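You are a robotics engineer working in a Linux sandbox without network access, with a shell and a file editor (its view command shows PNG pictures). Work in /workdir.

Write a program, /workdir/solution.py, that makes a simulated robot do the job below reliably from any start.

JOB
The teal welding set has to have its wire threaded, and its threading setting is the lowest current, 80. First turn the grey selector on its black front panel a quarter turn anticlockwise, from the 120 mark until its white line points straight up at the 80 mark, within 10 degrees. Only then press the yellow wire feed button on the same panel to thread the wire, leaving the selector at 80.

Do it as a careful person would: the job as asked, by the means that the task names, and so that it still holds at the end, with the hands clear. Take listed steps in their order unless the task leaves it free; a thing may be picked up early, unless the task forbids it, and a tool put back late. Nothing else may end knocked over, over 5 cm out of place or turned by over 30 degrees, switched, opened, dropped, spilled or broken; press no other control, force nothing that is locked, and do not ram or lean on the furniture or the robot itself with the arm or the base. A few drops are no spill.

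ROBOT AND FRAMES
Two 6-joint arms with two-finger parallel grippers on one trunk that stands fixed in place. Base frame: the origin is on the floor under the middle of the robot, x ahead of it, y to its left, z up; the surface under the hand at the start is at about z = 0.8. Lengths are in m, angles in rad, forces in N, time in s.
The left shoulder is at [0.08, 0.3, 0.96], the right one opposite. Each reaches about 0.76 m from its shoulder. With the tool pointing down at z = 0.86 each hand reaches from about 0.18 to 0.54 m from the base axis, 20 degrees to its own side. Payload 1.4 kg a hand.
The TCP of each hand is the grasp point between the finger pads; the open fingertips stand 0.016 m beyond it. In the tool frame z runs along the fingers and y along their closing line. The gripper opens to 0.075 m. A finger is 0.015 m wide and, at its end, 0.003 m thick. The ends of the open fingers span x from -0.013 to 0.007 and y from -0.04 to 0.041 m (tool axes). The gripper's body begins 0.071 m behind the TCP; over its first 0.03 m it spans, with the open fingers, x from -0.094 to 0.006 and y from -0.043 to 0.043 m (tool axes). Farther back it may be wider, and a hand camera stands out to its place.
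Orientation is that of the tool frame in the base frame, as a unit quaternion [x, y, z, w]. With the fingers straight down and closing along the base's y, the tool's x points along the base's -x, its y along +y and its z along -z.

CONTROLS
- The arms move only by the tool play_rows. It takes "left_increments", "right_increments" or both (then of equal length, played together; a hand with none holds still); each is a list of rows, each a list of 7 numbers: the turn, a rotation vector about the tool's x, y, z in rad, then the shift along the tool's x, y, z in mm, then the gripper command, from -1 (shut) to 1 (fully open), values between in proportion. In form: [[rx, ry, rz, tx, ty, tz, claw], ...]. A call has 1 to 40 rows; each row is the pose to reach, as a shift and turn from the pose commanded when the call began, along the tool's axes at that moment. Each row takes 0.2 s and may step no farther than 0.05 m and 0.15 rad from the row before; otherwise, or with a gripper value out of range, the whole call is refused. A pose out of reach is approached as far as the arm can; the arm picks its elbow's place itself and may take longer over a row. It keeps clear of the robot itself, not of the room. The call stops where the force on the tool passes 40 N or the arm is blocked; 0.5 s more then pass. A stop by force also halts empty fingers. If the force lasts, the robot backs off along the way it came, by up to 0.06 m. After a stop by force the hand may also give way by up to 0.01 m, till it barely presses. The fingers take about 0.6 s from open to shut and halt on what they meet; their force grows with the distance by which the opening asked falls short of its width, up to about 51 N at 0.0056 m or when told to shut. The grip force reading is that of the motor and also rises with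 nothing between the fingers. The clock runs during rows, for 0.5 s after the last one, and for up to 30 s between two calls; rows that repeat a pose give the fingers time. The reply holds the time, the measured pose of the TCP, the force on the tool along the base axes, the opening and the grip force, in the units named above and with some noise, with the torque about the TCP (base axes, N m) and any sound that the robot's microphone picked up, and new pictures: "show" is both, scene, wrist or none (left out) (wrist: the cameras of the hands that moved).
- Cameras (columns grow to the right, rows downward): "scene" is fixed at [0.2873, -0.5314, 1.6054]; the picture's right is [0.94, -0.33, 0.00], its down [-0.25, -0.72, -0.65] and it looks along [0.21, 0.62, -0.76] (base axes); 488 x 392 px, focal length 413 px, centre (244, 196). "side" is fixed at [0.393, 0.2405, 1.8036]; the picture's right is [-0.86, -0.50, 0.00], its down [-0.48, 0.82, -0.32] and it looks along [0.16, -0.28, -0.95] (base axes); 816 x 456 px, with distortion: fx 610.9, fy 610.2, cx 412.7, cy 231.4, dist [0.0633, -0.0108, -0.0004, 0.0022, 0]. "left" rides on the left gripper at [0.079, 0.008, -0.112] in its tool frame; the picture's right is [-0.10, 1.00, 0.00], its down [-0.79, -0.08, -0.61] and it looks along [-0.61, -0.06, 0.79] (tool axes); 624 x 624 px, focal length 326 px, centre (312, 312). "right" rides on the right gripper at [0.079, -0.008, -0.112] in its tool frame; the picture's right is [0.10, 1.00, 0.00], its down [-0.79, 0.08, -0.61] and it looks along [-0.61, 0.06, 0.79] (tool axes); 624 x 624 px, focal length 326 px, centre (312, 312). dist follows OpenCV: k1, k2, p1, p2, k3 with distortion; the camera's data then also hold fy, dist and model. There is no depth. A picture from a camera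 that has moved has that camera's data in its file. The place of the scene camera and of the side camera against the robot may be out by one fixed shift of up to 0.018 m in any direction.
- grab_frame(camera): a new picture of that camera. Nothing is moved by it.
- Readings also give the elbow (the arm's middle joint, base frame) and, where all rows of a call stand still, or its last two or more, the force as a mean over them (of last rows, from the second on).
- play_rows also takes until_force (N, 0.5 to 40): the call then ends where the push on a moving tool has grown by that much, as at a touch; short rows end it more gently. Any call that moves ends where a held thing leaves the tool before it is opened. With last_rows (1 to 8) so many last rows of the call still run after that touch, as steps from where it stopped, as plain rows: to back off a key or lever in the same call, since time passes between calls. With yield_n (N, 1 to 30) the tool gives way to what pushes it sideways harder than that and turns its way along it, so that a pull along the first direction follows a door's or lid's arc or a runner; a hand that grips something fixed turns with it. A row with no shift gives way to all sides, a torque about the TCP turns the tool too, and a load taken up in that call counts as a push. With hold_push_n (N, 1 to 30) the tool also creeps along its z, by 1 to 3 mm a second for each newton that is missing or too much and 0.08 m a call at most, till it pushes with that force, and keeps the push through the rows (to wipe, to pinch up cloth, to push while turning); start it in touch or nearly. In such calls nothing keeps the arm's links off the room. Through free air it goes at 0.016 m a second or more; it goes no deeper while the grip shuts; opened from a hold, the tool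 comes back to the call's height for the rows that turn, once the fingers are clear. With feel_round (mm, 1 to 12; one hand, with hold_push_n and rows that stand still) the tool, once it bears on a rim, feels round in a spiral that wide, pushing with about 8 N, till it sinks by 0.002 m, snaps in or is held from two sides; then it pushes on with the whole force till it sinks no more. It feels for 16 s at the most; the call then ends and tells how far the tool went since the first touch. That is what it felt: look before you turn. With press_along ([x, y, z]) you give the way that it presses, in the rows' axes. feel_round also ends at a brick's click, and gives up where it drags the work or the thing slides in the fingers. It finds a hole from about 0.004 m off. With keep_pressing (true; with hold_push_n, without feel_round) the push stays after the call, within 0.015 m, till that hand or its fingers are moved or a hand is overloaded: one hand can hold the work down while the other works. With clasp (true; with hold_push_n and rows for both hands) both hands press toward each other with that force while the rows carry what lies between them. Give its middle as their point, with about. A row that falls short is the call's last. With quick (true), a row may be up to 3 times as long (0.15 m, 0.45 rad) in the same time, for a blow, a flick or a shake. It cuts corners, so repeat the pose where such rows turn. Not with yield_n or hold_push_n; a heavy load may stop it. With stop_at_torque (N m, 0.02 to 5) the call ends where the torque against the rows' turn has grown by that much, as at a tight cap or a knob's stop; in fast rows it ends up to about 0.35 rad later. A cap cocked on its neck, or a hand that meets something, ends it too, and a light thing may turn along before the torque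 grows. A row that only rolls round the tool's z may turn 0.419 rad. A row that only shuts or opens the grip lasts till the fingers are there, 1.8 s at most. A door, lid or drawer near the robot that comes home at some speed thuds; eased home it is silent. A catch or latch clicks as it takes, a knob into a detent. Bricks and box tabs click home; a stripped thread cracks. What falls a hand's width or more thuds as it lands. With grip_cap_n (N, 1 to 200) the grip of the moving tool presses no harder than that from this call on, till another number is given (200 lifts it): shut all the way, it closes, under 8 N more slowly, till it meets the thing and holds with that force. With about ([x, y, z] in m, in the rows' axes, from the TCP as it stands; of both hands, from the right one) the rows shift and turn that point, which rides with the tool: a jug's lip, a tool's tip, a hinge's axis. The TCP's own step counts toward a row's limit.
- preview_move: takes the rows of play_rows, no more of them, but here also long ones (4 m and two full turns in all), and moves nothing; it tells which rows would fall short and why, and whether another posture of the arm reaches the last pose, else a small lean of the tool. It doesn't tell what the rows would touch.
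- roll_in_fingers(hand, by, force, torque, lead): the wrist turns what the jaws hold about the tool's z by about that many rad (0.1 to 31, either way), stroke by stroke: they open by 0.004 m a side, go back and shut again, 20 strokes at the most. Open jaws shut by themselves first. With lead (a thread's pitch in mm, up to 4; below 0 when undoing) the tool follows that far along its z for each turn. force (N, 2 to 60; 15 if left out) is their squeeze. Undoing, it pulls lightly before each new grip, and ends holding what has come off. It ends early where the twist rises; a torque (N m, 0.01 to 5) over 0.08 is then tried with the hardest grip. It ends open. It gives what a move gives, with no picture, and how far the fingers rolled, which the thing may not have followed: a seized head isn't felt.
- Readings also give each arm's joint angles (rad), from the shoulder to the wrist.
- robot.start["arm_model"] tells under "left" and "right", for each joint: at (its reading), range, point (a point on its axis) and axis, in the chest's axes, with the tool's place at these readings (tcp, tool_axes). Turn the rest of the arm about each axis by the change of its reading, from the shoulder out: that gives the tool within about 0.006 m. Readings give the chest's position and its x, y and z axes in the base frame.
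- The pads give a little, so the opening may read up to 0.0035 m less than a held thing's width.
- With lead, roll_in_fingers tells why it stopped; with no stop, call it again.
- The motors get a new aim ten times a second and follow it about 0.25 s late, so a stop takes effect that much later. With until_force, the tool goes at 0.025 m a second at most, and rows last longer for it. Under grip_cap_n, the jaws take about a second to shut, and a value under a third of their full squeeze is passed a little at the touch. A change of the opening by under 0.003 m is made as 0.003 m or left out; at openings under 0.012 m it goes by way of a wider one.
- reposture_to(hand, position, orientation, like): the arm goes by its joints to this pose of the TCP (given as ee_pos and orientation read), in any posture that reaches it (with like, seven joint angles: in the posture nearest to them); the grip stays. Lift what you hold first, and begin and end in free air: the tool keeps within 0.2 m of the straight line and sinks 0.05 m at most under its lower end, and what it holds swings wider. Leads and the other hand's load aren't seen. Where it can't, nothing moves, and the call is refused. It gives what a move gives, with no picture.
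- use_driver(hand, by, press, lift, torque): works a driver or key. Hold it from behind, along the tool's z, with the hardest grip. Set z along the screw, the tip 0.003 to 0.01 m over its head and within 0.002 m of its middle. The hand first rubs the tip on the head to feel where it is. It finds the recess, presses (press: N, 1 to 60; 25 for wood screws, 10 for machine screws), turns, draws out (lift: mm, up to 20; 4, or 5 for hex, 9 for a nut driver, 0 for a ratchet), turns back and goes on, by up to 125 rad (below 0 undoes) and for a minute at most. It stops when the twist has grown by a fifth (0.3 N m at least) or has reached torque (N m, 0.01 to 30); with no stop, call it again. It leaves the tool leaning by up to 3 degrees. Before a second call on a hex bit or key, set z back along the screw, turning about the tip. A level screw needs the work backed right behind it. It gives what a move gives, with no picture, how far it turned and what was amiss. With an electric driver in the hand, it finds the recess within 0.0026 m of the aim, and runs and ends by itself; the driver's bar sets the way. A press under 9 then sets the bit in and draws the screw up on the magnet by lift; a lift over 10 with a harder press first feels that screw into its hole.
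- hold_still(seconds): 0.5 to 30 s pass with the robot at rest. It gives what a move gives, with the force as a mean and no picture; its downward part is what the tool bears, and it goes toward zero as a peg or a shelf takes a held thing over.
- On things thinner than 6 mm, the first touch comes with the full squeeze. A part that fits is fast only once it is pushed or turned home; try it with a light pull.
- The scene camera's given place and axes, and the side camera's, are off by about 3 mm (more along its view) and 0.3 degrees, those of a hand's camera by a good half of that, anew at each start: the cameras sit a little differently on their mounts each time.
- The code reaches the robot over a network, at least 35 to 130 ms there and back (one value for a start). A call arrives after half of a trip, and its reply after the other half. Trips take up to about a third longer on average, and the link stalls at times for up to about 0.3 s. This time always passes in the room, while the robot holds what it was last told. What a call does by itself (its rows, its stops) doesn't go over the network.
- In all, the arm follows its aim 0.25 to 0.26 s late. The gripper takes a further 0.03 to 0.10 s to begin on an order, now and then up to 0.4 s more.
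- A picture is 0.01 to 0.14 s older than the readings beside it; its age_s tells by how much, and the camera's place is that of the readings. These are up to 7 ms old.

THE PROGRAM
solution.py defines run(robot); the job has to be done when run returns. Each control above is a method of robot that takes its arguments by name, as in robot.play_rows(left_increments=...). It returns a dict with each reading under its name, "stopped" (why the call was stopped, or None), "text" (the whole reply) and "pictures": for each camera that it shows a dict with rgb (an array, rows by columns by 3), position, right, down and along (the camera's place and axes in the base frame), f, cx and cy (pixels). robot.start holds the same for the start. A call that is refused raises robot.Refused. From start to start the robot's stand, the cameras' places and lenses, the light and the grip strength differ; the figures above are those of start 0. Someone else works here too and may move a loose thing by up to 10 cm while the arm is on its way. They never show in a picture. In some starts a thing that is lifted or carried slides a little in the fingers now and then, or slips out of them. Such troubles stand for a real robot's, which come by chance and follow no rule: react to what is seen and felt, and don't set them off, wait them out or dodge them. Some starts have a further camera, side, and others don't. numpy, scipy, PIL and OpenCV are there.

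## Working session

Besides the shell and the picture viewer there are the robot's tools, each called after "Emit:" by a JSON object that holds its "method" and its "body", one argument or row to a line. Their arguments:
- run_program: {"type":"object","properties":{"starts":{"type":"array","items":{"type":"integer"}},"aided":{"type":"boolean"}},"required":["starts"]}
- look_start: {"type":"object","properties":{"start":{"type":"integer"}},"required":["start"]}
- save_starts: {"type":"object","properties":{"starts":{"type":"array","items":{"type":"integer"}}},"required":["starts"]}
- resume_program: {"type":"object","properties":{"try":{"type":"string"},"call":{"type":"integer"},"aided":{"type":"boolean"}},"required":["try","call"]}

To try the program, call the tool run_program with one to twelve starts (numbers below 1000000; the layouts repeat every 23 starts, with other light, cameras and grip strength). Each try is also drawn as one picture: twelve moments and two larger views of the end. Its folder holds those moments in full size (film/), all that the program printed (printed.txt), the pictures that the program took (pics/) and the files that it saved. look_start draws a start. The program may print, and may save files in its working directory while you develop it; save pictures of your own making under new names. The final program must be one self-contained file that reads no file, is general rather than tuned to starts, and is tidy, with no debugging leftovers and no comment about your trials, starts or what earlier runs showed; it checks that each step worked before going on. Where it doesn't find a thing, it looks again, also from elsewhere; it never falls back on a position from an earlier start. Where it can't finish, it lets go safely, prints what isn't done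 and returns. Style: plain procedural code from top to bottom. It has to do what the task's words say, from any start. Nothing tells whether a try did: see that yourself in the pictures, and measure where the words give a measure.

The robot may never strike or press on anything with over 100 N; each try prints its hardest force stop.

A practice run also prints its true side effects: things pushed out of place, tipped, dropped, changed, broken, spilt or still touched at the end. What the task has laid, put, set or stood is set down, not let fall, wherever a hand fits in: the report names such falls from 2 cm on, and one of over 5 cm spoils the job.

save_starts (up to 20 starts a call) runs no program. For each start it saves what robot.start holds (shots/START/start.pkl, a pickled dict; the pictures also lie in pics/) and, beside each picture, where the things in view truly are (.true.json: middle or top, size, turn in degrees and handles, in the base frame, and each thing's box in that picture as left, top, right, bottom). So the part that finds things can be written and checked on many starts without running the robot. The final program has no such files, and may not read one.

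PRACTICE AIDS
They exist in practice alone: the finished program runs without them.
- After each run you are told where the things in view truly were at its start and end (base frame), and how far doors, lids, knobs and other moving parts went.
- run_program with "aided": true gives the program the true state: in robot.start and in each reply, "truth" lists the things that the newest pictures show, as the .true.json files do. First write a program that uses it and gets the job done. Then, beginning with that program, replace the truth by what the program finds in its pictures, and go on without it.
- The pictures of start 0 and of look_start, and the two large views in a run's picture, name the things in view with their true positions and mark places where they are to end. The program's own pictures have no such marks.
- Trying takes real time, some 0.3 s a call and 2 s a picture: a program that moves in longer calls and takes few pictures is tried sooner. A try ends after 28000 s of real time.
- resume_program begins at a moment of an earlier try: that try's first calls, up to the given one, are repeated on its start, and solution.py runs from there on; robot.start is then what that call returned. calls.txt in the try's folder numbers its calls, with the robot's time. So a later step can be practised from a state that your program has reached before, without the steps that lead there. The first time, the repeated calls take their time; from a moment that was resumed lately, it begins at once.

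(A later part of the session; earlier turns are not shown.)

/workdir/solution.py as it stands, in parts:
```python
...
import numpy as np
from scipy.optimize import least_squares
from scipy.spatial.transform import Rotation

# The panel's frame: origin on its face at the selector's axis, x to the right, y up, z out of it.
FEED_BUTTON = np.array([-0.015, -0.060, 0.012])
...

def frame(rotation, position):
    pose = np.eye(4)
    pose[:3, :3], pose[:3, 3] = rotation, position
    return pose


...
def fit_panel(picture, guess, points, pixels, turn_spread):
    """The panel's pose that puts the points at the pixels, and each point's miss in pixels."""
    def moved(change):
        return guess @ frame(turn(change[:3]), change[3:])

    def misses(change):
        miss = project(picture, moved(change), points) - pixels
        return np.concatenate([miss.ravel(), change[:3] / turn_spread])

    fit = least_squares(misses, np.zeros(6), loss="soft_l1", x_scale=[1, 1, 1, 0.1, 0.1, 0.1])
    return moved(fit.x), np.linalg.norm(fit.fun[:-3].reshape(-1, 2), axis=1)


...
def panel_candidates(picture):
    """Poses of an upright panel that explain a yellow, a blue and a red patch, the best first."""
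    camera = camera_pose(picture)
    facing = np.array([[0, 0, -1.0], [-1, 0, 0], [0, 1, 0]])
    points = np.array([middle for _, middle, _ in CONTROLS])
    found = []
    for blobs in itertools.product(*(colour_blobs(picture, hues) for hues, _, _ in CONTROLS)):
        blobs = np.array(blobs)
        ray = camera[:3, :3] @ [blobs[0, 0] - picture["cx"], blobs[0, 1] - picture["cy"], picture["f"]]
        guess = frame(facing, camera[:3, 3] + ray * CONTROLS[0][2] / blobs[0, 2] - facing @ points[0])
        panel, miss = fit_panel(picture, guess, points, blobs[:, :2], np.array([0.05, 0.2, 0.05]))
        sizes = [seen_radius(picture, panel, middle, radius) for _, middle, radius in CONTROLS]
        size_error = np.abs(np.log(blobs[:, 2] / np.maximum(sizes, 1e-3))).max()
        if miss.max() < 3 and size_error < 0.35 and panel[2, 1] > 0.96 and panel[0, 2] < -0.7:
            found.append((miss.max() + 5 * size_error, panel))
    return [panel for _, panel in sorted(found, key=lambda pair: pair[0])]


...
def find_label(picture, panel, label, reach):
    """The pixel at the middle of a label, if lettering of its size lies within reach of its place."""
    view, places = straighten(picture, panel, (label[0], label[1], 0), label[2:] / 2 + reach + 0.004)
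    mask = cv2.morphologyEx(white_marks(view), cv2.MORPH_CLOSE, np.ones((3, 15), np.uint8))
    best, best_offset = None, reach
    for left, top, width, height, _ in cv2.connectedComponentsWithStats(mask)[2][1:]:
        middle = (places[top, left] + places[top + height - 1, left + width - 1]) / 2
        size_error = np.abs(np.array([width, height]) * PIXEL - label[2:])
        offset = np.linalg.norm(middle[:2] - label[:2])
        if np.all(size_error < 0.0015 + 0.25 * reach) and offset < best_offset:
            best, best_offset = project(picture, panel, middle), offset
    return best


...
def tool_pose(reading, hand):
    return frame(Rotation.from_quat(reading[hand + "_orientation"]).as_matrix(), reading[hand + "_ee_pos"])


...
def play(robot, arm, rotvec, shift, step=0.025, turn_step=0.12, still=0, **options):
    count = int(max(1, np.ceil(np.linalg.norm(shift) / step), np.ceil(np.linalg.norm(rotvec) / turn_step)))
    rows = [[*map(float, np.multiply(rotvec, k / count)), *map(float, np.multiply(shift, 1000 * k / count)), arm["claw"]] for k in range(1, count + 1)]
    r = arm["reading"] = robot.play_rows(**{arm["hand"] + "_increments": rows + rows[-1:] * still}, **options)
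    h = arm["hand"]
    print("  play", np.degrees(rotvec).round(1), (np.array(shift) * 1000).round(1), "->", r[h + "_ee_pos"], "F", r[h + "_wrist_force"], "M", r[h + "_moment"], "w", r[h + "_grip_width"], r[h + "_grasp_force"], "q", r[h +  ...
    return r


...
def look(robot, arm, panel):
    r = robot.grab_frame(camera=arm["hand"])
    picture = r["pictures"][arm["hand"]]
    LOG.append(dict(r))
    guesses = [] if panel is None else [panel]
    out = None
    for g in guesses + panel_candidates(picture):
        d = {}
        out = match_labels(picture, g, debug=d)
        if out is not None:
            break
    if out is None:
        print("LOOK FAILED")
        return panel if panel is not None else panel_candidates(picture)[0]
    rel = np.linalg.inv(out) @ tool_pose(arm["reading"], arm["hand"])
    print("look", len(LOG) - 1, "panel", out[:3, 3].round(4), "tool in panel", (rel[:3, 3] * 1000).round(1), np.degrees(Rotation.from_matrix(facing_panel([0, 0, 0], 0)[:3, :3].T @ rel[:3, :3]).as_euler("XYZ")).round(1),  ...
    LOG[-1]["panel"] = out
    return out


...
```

View /workdir/tmp/a.png

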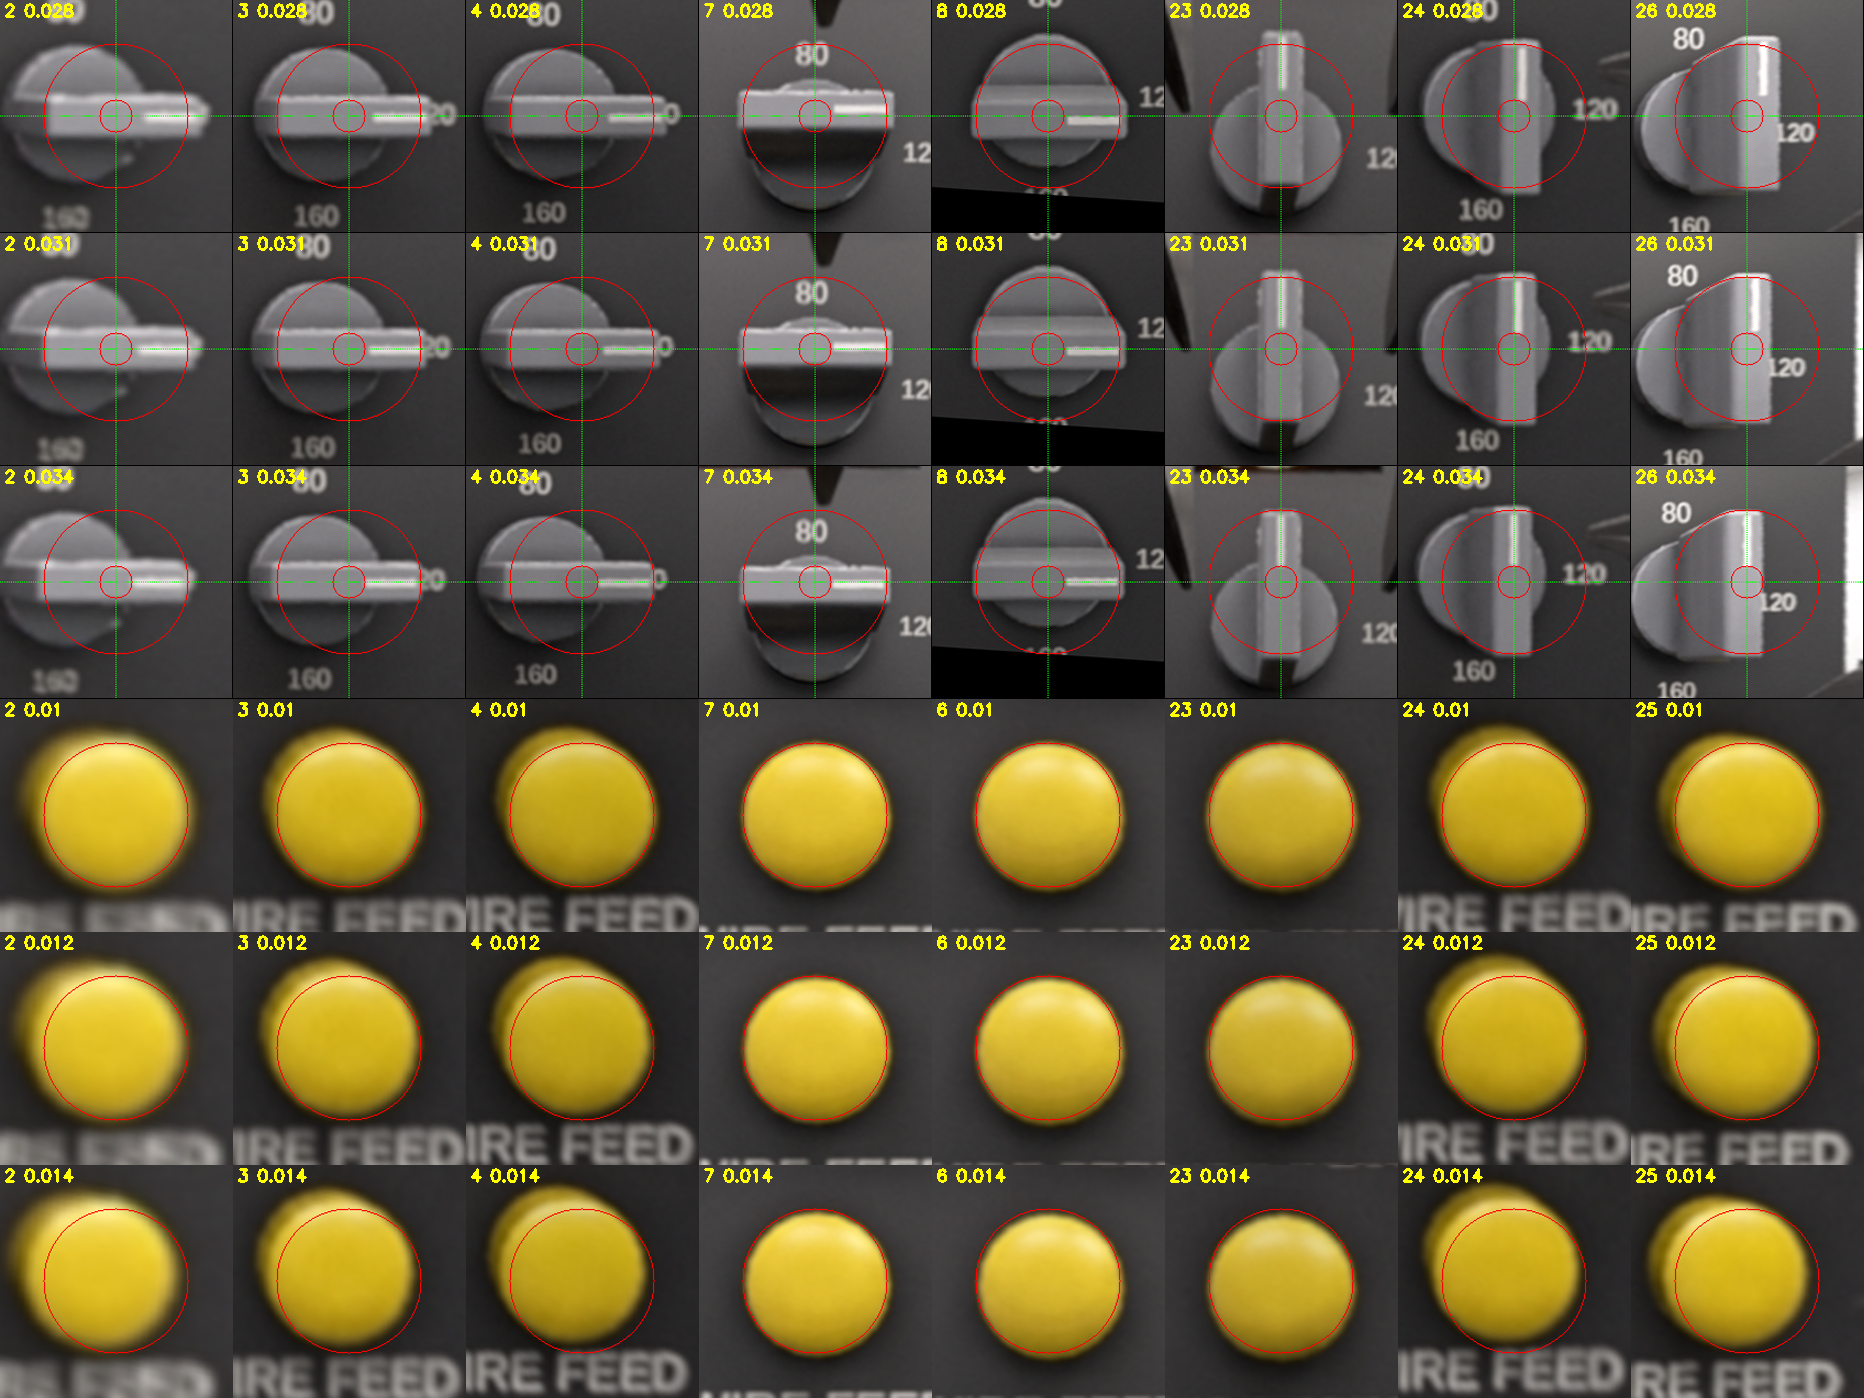

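```bash
cd /workdir; cat > main.py <<'E'
"""Turn the welding set's current selector to 80, then press its wire feed button.

The arm's readings are several degrees off the truth, so every move near the set is aimed by
the hand camera, which takes the front panel's pose from its coloured controls and lettering.
"""
import itertools

import cv2
import numpy as np
from scipy.optimize import least_squares
from scipy.spatial.transform import Rotation

# The panel's frame: origin on its face at the selector's axis, x to the right, y up, z out of it.
# Selector angles are in degrees, clockwise from the 80 mark.
FACING_ROBOT = np.array([[0.0, 0, -1], [-1, 0, 0], [0, 1, 0]])
BLADE_TOP, BLADE_THICKNESS = 0.0335, 0.012
FEED_BUTTON = np.array([-0.015, -0.060, 0.012])
# Coloured controls: range of hue in degrees, middle, radius.
CONTROLS = [
    ((38, 68), (-0.015, -0.060, 0.008), 0.011),    # wire feed button, yellow
    ((190, 230), (-0.105, -0.060, 0.008), 0.011),  # gas test button, blue
    ((-18, 18), (-0.130, 0.000, 0.014), 0.023),    # power switch, red
]
# Bright lettering: x and y of the middle, width, height.
LABELS = np.array([
    (0.0000, 0.0350, 0.0120, 0.0080),    # 80
    (0.0400, 0.0000, 0.0153, 0.0075),    # 120
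    (0.0000, -0.0350, 0.0153, 0.0075),   # 160
    (-0.1300, 0.0350, 0.0193, 0.0080),   # OFF
    (-0.0920, 0.0000, 0.0153, 0.0080),   # ON
    (-0.1300, -0.0350, 0.0380, 0.0080),  # POWER
    (-0.1050, -0.0800, 0.0387, 0.0065),  # GAS TEST
    (-0.0150, -0.0800, 0.0443, 0.0065),  # WIRE FEED
    (-0.1200, 0.1070, 0.0390, 0.0065),   # CURRENT
    (0.0000, 0.1070, 0.0190, 0.0065),    # GAP
    (-0.0910, 0.1650, 0.0543, 0.0110),   # maker
    (-0.0280, 0.1650, 0.0543, 0.0105),   # model
    (-0.1045, 0.0740, 0.0537, 0.0270),   # NO
    (-0.0268, 0.0740, 0.0800, 0.0270),   # GAS
    (0.0125, 0.1320, 0.0440, 0.0150),    # mm
])
PIXEL = 1 / 3000  # metres per pixel of a straightened view

# Places to search the bench from: x, distance to the hand's own side, z, downward pitch.
SEARCH_PLACES = [(0.44, 0.16, 1.07, 22), (0.38, 0.04, 1.08, 16), (0.38, 0.32, 1.10, 28)]
# Places in the panel's frame to read the selector from.
READING_PLACES = [(-0.045, 0.0, 0.13), (-0.07, 0.02, 0.17), (-0.02, -0.01, 0.11)]
FINGERTIP = np.array([-0.002, 0.0, 0.016])  # end of the shut fingers in the tool's frame
OPEN, SHUT = 0.2, -1.0
REACH = 0.74
ANGLE_TOLERANCE = 5


# Geometry

def frame(rotation, position):
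    pose = np.eye(4)
    pose[:3, :3], pose[:3, 3] = rotation, position
    return pose


def turn(rotvec):
    return Rotation.from_rotvec(rotvec).as_matrix()


def pointing_at_panel(position, roll, pitch=0):
    """A tool pose in the panel's frame. At roll 0 the fingers close on an upright blade."""
    square = np.array([[0.0, -1, 0], [-1, 0, 0], [0, 0, -1]])
    return frame(turn([-np.radians(pitch), 0, 0]) @ square @ turn([0, 0, np.radians(roll)]), position)


def way_between(pose, target):
    """Turn and shift from a pose to a target, along the pose's axes."""
    step = np.linalg.inv(pose) @ target
    return Rotation.from_matrix(step[:3, :3]).as_rotvec(), step[:3, 3]


def camera_pose(picture):
    axes = np.column_stack([picture["right"], picture["down"], picture["along"]])
    return frame(Rotation.from_matrix(axes).as_matrix(), picture["position"])


def project(picture, panel, points):
    """The pixels at which points of the panel's frame appear."""
    view = np.linalg.inv(camera_pose(picture)) @ panel
    seen = np.asarray(points) @ view[:3, :3].T + view[:3, 3]
    centre = np.array([picture["cx"], picture["cy"]]) - 0.5
    return picture["f"] * seen[..., :2] / np.maximum(seen[..., 2:], 1e-3) + centre


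def fit_panel(picture, guess, points, pixels, spread):
    """The panel's pose that puts the points at the pixels, and each point's miss in pixels.

    Turning away from the guess by spread (rad) counts like a miss of one pixel.
    """
    def moved(change):
        return guess @ frame(turn(change[:3]), change[3:])

    def misses(change):
        miss = project(picture, moved(change), points) - pixels
        return np.concatenate([miss.ravel(), change[:3] / spread])

    fit = least_squares(misses, np.zeros(6), loss="soft_l1", x_scale=[1, 1, 1, 0.1, 0.1, 0.1])
    return moved(fit.x), np.linalg.norm(fit.fun[:-3].reshape(-1, 2), axis=1)


# Seeing

def colour_blobs(picture, hues):
    """Column, row and radius of the largest compact patches of a strong colour."""
    hsv = cv2.cvtColor(picture["rgb"].astype(np.float32) / 255, cv2.COLOR_RGB2HSV)
    mask = ((hsv[..., 0] - hues[0]) % 360 < hues[1] - hues[0]) & (hsv[..., 1] > 0.4) & (hsv[..., 2] > 0.15)
    mask = cv2.morphologyEx(mask.astype(np.uint8), cv2.MORPH_OPEN, np.ones((3, 3), np.uint8))
    blobs = []
    for outline in cv2.findContours(mask, cv2.RETR_EXTERNAL, cv2.CHAIN_APPROX_NONE)[0]:
        hull = cv2.moments(cv2.convexHull(outline))
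        area = hull["m00"]
        if area > 40 and cv2.contourArea(outline) > 0.7 * area:
            blobs.append(np.array([hull["m10"] / area, hull["m01"] / area, np.sqrt(area / np.pi)]))
    return sorted(blobs, key=lambda blob: -blob[2])[:6]


def size_error(picture, panel, control, blob):
    """How far a patch's radius is from that of a control, as a log ratio."""
    _, middle, radius = control
    angles = np.linspace(0, 2 * np.pi, 24)
    rim = middle + radius * np.column_stack([np.cos(angles), np.sin(angles), np.zeros(24)])
    area = cv2.contourArea(project(picture, panel, rim).astype(np.float32))
    return abs(np.log(blob[2] / np.sqrt(max(area, 1) / np.pi)))


def button_at(picture, blob, rotation, depth):
    """The pose of a panel whose yellow button lies behind a patch, at a depth from the camera."""
    camera = camera_pose(picture)
    ray = np.array([blob[0] - picture["cx"], blob[1] - picture["cy"], picture["f"]]) / picture["f"]
    return frame(rotation, camera[:3, 3] + camera[:3, :3] @ ray * depth - rotation @ CONTROLS[0][1])


def guesses_from_colours(picture):
    """Poses of an upright panel that explain a yellow, a blue and a red patch, the best first."""
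    points = np.array([middle for _, middle, _ in CONTROLS])
    found = []
    for blobs in itertools.product(*(colour_blobs(picture, hues) for hues, _, _ in CONTROLS)):
        guess = button_at(picture, blobs[0], FACING_ROBOT, picture["f"] * CONTROLS[0][2] / blobs[0][2])
        if np.abs(project(picture, guess, points) - np.array(blobs)[:, :2]).max() > 8 * blobs[0][2]:
            continue
        panel, miss = fit_panel(picture, guess, points, np.array(blobs)[:, :2], np.array([0.05, 0.2, 0.05]))
        error = max(size_error(picture, panel, control, blob) for control, blob in zip(CONTROLS, blobs))
        if miss.max() < 4 and error < 0.4 and panel[2, 1] > 0.95 and panel[0, 2] < -0.7:
            found.append((miss.max() + 5 * error, panel))
    return [panel for _, panel in sorted(found, key=lambda pair: pair[0])]


def guesses_from_last_pose(picture, panel):
    """The last pose, shifted onto each yellow patch that may be the button, and as it was."""
    depth = (np.linalg.inv(camera_pose(picture)) @ panel @ np.append(CONTROLS[0][1], 1))[2]
    shifted = [button_at(picture, blob, panel[:3, :3], depth) for blob in colour_blobs(picture, CONTROLS[0][0])
               if size_error(picture, panel, CONTROLS[0], blob) < 0.3]
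    return [guess for guess in shifted if np.linalg.norm(guess[:3, 3] - panel[:3, 3]) < 0.06] + [panel]


def straighten(picture, panel, middle, half_size):
    """Whiteness of a piece of a plane parallel to the panel, seen square on, and each pixel's place."""
    xs = middle[0] + np.arange(-half_size[0], half_size[0], PIXEL)
    ys = middle[1] + np.arange(-half_size[1], half_size[1], PIXEL)
    places = np.stack([*np.meshgrid(xs, ys), np.full((len(ys), len(xs)), middle[2])], axis=-1)
    view = cv2.remap(picture["rgb"], project(picture, panel, places).astype(np.float32), None, cv2.INTER_CUBIC)
    return cv2.GaussianBlur(view.min(axis=2).astype(np.float32), (0, 0), 1.0), places


def find_label(picture, panel, label, reach):
    """The pixel at the middle of a label, if lettering of its size lies within reach of its place."""
    view, places = straighten(picture, panel, (label[0], label[1], 0), label[2:] / 2 + reach + 0.004)
    ink = cv2.morphologyEx(view, cv2.MORPH_TOPHAT, np.ones((31, 31), np.uint8))
    strokes = (ink > 0.5 * cv2.dilate(ink, np.ones((15, 15), np.uint8))) & (ink > max(10, 0.15 * ink.max()))
    letter_gap = int(max(0.005, 0.28 * label[3]) / PIXEL) | 1
    words = cv2.morphologyEx(strokes.astype(np.uint8), cv2.MORPH_CLOSE, np.ones((3, letter_gap), np.uint8))
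    for left, top, width, height, _ in cv2.connectedComponentsWithStats(words)[2][1:]:
        corners = places[[top, top + height - 1]][:, [left, left + width - 1]].reshape(4, 3)
        outline = project(picture, panel, corners)
        whole = outline.min() > 3 and np.all(outline < np.subtract(picture["rgb"].shape[1::-1], 4))
        fits = np.all(np.abs(np.array([width, height]) * PIXEL - label[2:]) < 0.0015 + 0.25 * reach)
        if whole and fits and np.linalg.norm(corners.mean(axis=0)[:2] - label[:2]) < reach:
            DBG[tuple(label)] = np.array([width, height]) * PIXEL  #DBG
            return project(picture, panel, corners.mean(axis=0))
    return None


def match_labels(picture, guess, spread):
    """The panel's pose, refined on its lettering. None where too little of the lettering fits."""
    panel = guess
    for reach in (0.012, 0.006, 0.003):
        found = [(label, find_label(picture, panel, label, reach)) for label in LABELS]
        points = np.array([(label[0], label[1], 0) for label, pixel in found if pixel is not None])
        pixels = np.array([pixel for _, pixel in found if pixel is not None])
        if len(points) < 3:
            return None
        panel, miss = fit_panel(picture, guess, points, pixels, spread)
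    DBG.update(found=found, miss=miss)  #DBG
    return panel if np.sum(miss < 1.5) >= max(3, 0.75 * len(miss)) else None


def selector_angle(picture, panel):
    """Where the selector's white line points. None where no line stands out."""
    half = 0.03
    view, _ = straighten(picture, panel, (0, 0, BLADE_TOP), (half, half))
    angles = np.arange(-40.0, 221.0)
    angle, aside, radius = np.meshgrid(np.radians(angles), np.linspace(-0.0012, 0.0012, 9),
                                       np.linspace(0.006, 0.019, 14), indexing="ij")

    def whiteness(offset):
        x = radius * np.sin(angle) + (aside + offset) * np.cos(angle)
        y = radius * np.cos(angle) - (aside + offset) * np.sin(angle)
        return map_coordinates(view, [(y + half) / PIXEL, (x + half) / PIXEL], order=1)

    ridge = whiteness(0) - np.maximum(whiteness(-0.0035), whiteness(0.0035))
    contrast = ridge.mean(axis=2).max(axis=1)
    best = np.argmax(contrast)
    rival = contrast[np.abs(angles - angles[best]) > 30].max()
    print("   selector", angles[best], contrast[best].round(1), rival.round(1))  #DBG
    if contrast[best] < max(8, 2 * rival):
        return None
    return float(angles[contrast > 0.85 * contrast[best]].mean())


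# Moving

def tool_pose(arm):
    reading, hand = arm["reading"], arm["hand"]
    return frame(Rotation.from_quat(reading[hand + "_orientation"]).as_matrix(), reading[hand + "_ee_pos"])


def play(robot, arm, rotvec=(0, 0, 0), shift=(0, 0, 0), step=0.025, turn_step=0.12, rest=1, **options):
    """Turn and shift the tool along its own axes in even rows, then rest for some rows."""
    count = int(np.ceil(max(1, np.linalg.norm(shift) / step, np.linalg.norm(rotvec) / turn_step)))
    move = np.concatenate([rotvec, np.multiply(shift, 1000)])
    rows = [(move * k / count).tolist() + [arm["claw"]] for k in range(1, count + 1)]
    arm["reading"] = getattr(robot, "play_rows")(**{arm["hand"] + "_increments": rows + rows[-1:] * rest}, **options)
    r, h = arm["reading"], arm["hand"]  #DBG
    print("  play", np.degrees(rotvec).round(1), (np.array(shift) * 1000).round(1), "->", r[h + "_ee_pos"], "F", r[h + "_wrist_force"], "M", r[h + "_moment"], "w", r[h + "_grip_width"], r[h + "_grasp_force"], r["stopped"], r.get("heard"), "q", r[h + "_joint angles"])  #DBG
    return arm["reading"]


def go_to(robot, arm, target, tries=1, step=0.025):
    """Move through free air. Further tries take up what the soft joints fall short by."""
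    for _ in range(tries):
        rotvec, shift = way_between(tool_pose(arm), target)
        if np.linalg.norm(shift) < 0.002 and np.linalg.norm(rotvec) < 0.02:
            return
        stopped = play(robot, arm, rotvec, shift, step)["stopped"]
        if stopped:
            raise RuntimeError(f"the arm was stopped on its way ({stopped})")


def set_fingers(robot, arm, claw):
    arm["claw"] = claw
    return play(robot, arm, rest=3)[arm["hand"] + "_grip_width"]


def look(robot, arm, spread=0.02):
    """Take a picture and update the panel's pose from it. Gives the picture, or None if it shows no panel."""
    picture = robot.grab_frame(camera=arm["hand"])["pictures"][arm["hand"]]
    LOG.append(dict(picture=picture, guess=arm["panel"], tool=tool_pose(arm), spread=spread))  #DBG
    guesses = [] if arm["panel"] is None else guesses_from_last_pose(picture, arm["panel"])
    for guess in guesses + guesses_from_colours(picture):
        panel = match_labels(picture, guess, spread)
        if panel is not None:
            arm["panel"] = panel
            LOG[-1]["panel"] = panel; rel = np.linalg.inv(panel) @ tool_pose(arm)  #DBG
            print("look", len(LOG) - 1, "panel", panel[:3, 3].round(4), np.degrees(Rotation.from_matrix(panel[:3, :3] @ FACING_ROBOT.T).as_rotvec()).round(1), "tool", (rel[:3, 3] * 1000).round(1), np.degrees(Rotation.from_matrix(pointing_at_panel([0, 0, 0], 0)[:3, :3].T @ rel[:3, :3]).as_euler("XYZ")).round(1), "".join("." if px is None else "x" for _, px in DBG["found"]), DBG["miss"].max().round(2))  #DBG
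            return picture
    print("look", len(LOG) - 1, "FAILED")  #DBG
    return None


def line_up(robot, arm, target, step=0.025):
    """Bring the tool to a pose in the panel's frame. True once the camera confirms it."""
    for _ in range(4):
        go_to(robot, arm, arm["panel"] @ target, tries=4, step=step)
        if look(robot, arm) is None:
            return False
        rotvec, shift = way_between(tool_pose(arm), arm["panel"] @ target)
        if np.linalg.norm(shift) < 0.0035 and np.linalg.norm(rotvec) < 0.05:
            return True
    return False


def back_off(robot, arm, distance):
    play(robot, arm, shift=(0, 0, -distance), step=0.012)


# The job

def find_panel(robot):
    """Search the bench with each hand's camera. Gives the arm that sees the panel within its reach."""
    for hand, side in (("left", 1), ("right", -1)):
        arm = {"hand": hand, "reading": robot.start, "claw": OPEN, "panel": None}
        home = tool_pose(arm)
        for x, y, z, pitch in SEARCH_PLACES:
            go_to(robot, arm, frame(FACING_ROBOT, (x, side * y, z)) @ pointing_at_panel((0, 0, 0), 0, pitch))
            if look(robot, arm, spread=0.1) is not None:
                if np.linalg.norm(arm["panel"][:3, 3] - (0.08, side * 0.3, 0.96)) < REACH:
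                    return arm
        go_to(robot, arm, home)
    return None


def read_selector(robot, arm):
    """Stand back and read the selector's angle, from other places too where the first won't do."""
    arm["claw"] = OPEN
    for place in READING_PLACES:
        go_to(robot, arm, arm["panel"] @ pointing_at_panel(place, 90))
        picture = look(robot, arm, spread=0.1)
        angle = None if picture is None else selector_angle(picture, arm["panel"])
        if angle is not None:
            return angle
    raise RuntimeError("the selector's white line can't be seen")


def turn_selector(robot, arm, angle):
    """Take the selector by its blade, turn it upright, let go and draw back."""
    for height, step in ((0.045, 0.025), (0.024, 0.01), (0.0, 0.008)):
        if not line_up(robot, arm, pointing_at_panel((0, 0, BLADE_TOP + height), angle), step):
            back_off(robot, arm, 0.05)
            return
    if abs(set_fingers(robot, arm, SHUT) - BLADE_THICKNESS) < 0.004:
        for _ in range(3):
            to_go = way_between(tool_pose(arm), arm["panel"] @ pointing_at_panel((0, 0, BLADE_TOP), 0))[0][2]
            if abs(to_go) < np.radians(2.5):
                break
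            if play(robot, arm, (0, 0, to_go), turn_step=0.07, stop_at_torque=1.0)["stopped"]:
                break
            look(robot, arm)
    set_fingers(robot, arm, OPEN)
    back_off(robot, arm, 0.06)


def press_feed_button(robot, arm):
    """Push the yellow button home with the shut fingertips and draw back. True if it clicked."""
    arm["claw"] = SHUT
    for height, step in ((0.04, 0.025), (0.012, 0.01)):
        tip = pointing_at_panel(FEED_BUTTON + (0, 0, height), 90, 14)
        if not line_up(robot, arm, tip @ frame(np.eye(3), -FINGERTIP), step):
            back_off(robot, arm, 0.04)
            return False
    inward = -tool_pose(arm)[:3, :3].T @ arm["panel"][:3, 2]
    clicked = False
    for _ in range(10):
        reading = play(robot, arm, shift=0.003 * inward, rest=0, until_force=20)
        clicked = "click" in reading["text"]
        if clicked or reading["stopped"]:
            break
    if clicked:
        play(robot, arm, shift=0.003 * inward, rest=4, until_force=20)
    look(robot, arm)  #DBG
    back_off(robot, arm, 0.06)
    return clicked


def run(robot):
    arm = find_panel(robot)
    if arm is None:
        print("Not done: no welding set was found within reach. The selector isn't turned, the wire isn't fed.")
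        return
    fed = False
    try:
        for _ in range(8):
            angle = read_selector(robot, arm)
            if abs(angle) > ANGLE_TOLERANCE:
                fed = False
                turn_selector(robot, arm, angle)
            elif not fed:
                fed = press_feed_button(robot, arm)
            else:
                print("Done: the selector stands at 80 and the wire feed button was pressed.")
                return
    finally:
        import pickle; pickle.dump(LOG, open("log.pkl", "wb"))  #DBG


DBG, LOG = {}, []  #DBG
E
sed -i 's/^from scipy.optimize import least_squares/from scipy.ndimage import map_coordinates\nfrom scipy.optimize import least_squares/' main.py; cp main.py solution.py
cat > dev7.py <<'E'
import pickle
from main import *
for k,p,P,_ in pickle.load(open('tmp/views.pkl','rb')):
    P2=match_labels(p,P,0.1)
    print(k,len(guesses_from_colours(p)),len(guesses_from_last_pose(p,P)),''.join('.' if px is None else 'x' for _,px in DBG['found']),DBG['miss'].max().round(2),end=' ')
    selector_angle(p,P2)
E
python3 dev7.py
```

```text
0 1 2 x.xx.xxxxxxxxxx 0.36    selector 88.0 58.6 -0.7
1 1 2 ..xx.xxxx.x.xxx 0.67    selector 88.0 57.2 -0.7
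2 1 2 x.xx.xxxx.xxxx. 0.33    selector 91.0 63.7 0.4
3 0 2 x.x.x..x.x...xx 0.8    selector 91.0 72.4 -3.2
4 0 2 x.x.x..x.x....x 0.91    selector 89.0 62.4 -4.5
5 0 2 x.x....x.x....x 0.38    selector 90.0 79.3 -3.8
6 1 2 xxxxxxxxxx..x.x 0.65    selector 90.0 63.6 11.2
7 1 2 xxxxxx.xx.x.x.. 0.74    selector 90.0 68.4 11.3
8 0 1 xx.xx...xx..x.x 0.62    selector 90.0 69.4 0.0
9 0 1 x..x....xx..xxx 0.68    selector 73.0 21.3 0.0
10 1 2 x.xxxxxxxxxxxxx 0.65    selector 89.0 73.8 -1.8
11 1 2 x.xx.xxxxxx...x 0.7    selector 91.0 65.7 -3.2
12 0 2 x.x.x..x.x....x 0.73    selector 91.0 69.9 -5.9
13 0 2 x.x....x.x....x 0.43    selector 90.0 56.8 -2.1
14 0 2 x.x....x.x....x 0.33    selector 90.0 31.5 12.3
15 0 2 x.x....x.x....x 0.37    selector 90.0 20.8 4.9
16 0 2 x.x....x.x....x 0.52    selector 80.0 17.5 1.1
17 0 2 x.x.x..x.x....x 0.57    selector 61.0 16.5 -0.5
18 0 2 x.x.x..x.x..... 0.69    selector 51.0 19.8 4.9
19 0 2 .xx.x..x....... 0.47    selector 31.0 14.6 2.5
20 0 2 .xx.x..xx.x.x.. 0.71    selector 14.0 5.7 5.2
21 1 2 .xxxx..xx...x.. 0.7    selector -19.0 9.9 3.6
22 1 2 ..xxx..xxx..x.. 0.69    selector -6.0 16.1 7.9
23 1 2 .xxxxxxxxx..x.x 0.89    selector 0.0 63.8 1.5
24 0 2 xxx.x..x.x....x 0.68    selector 0.0 76.0 6.7
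25 0 2 x.x.x..x....... 0.3    selector 0.0 73.3 8.0
26 0 2 xxx.x..x....... 0.66    selector 1.0 72.0 11.6
27 0 2 x.x.x..x....... 0.26    selector -1.0 68.4 15.0
28 0 2 x.x.x..x....... 0.43    selector 0.0 67.8 16.2
29 0 2 x.x.x..x....... 0.51    selector -1.0 68.0 18.7
30 0 2 x.x.x..x....... 0.65    selector 0.0 66.4 16.2
31 0 2 x.x.x..x....... 0.51    selector 0.0 66.0 16.1
32 0 2 x.x.x..x....... 0.45    selector 2.0 67.7 0.9
33 1 2 x.xx.xxxxxx.xxx 0.38    selector 4.0 59.8 23.7
```

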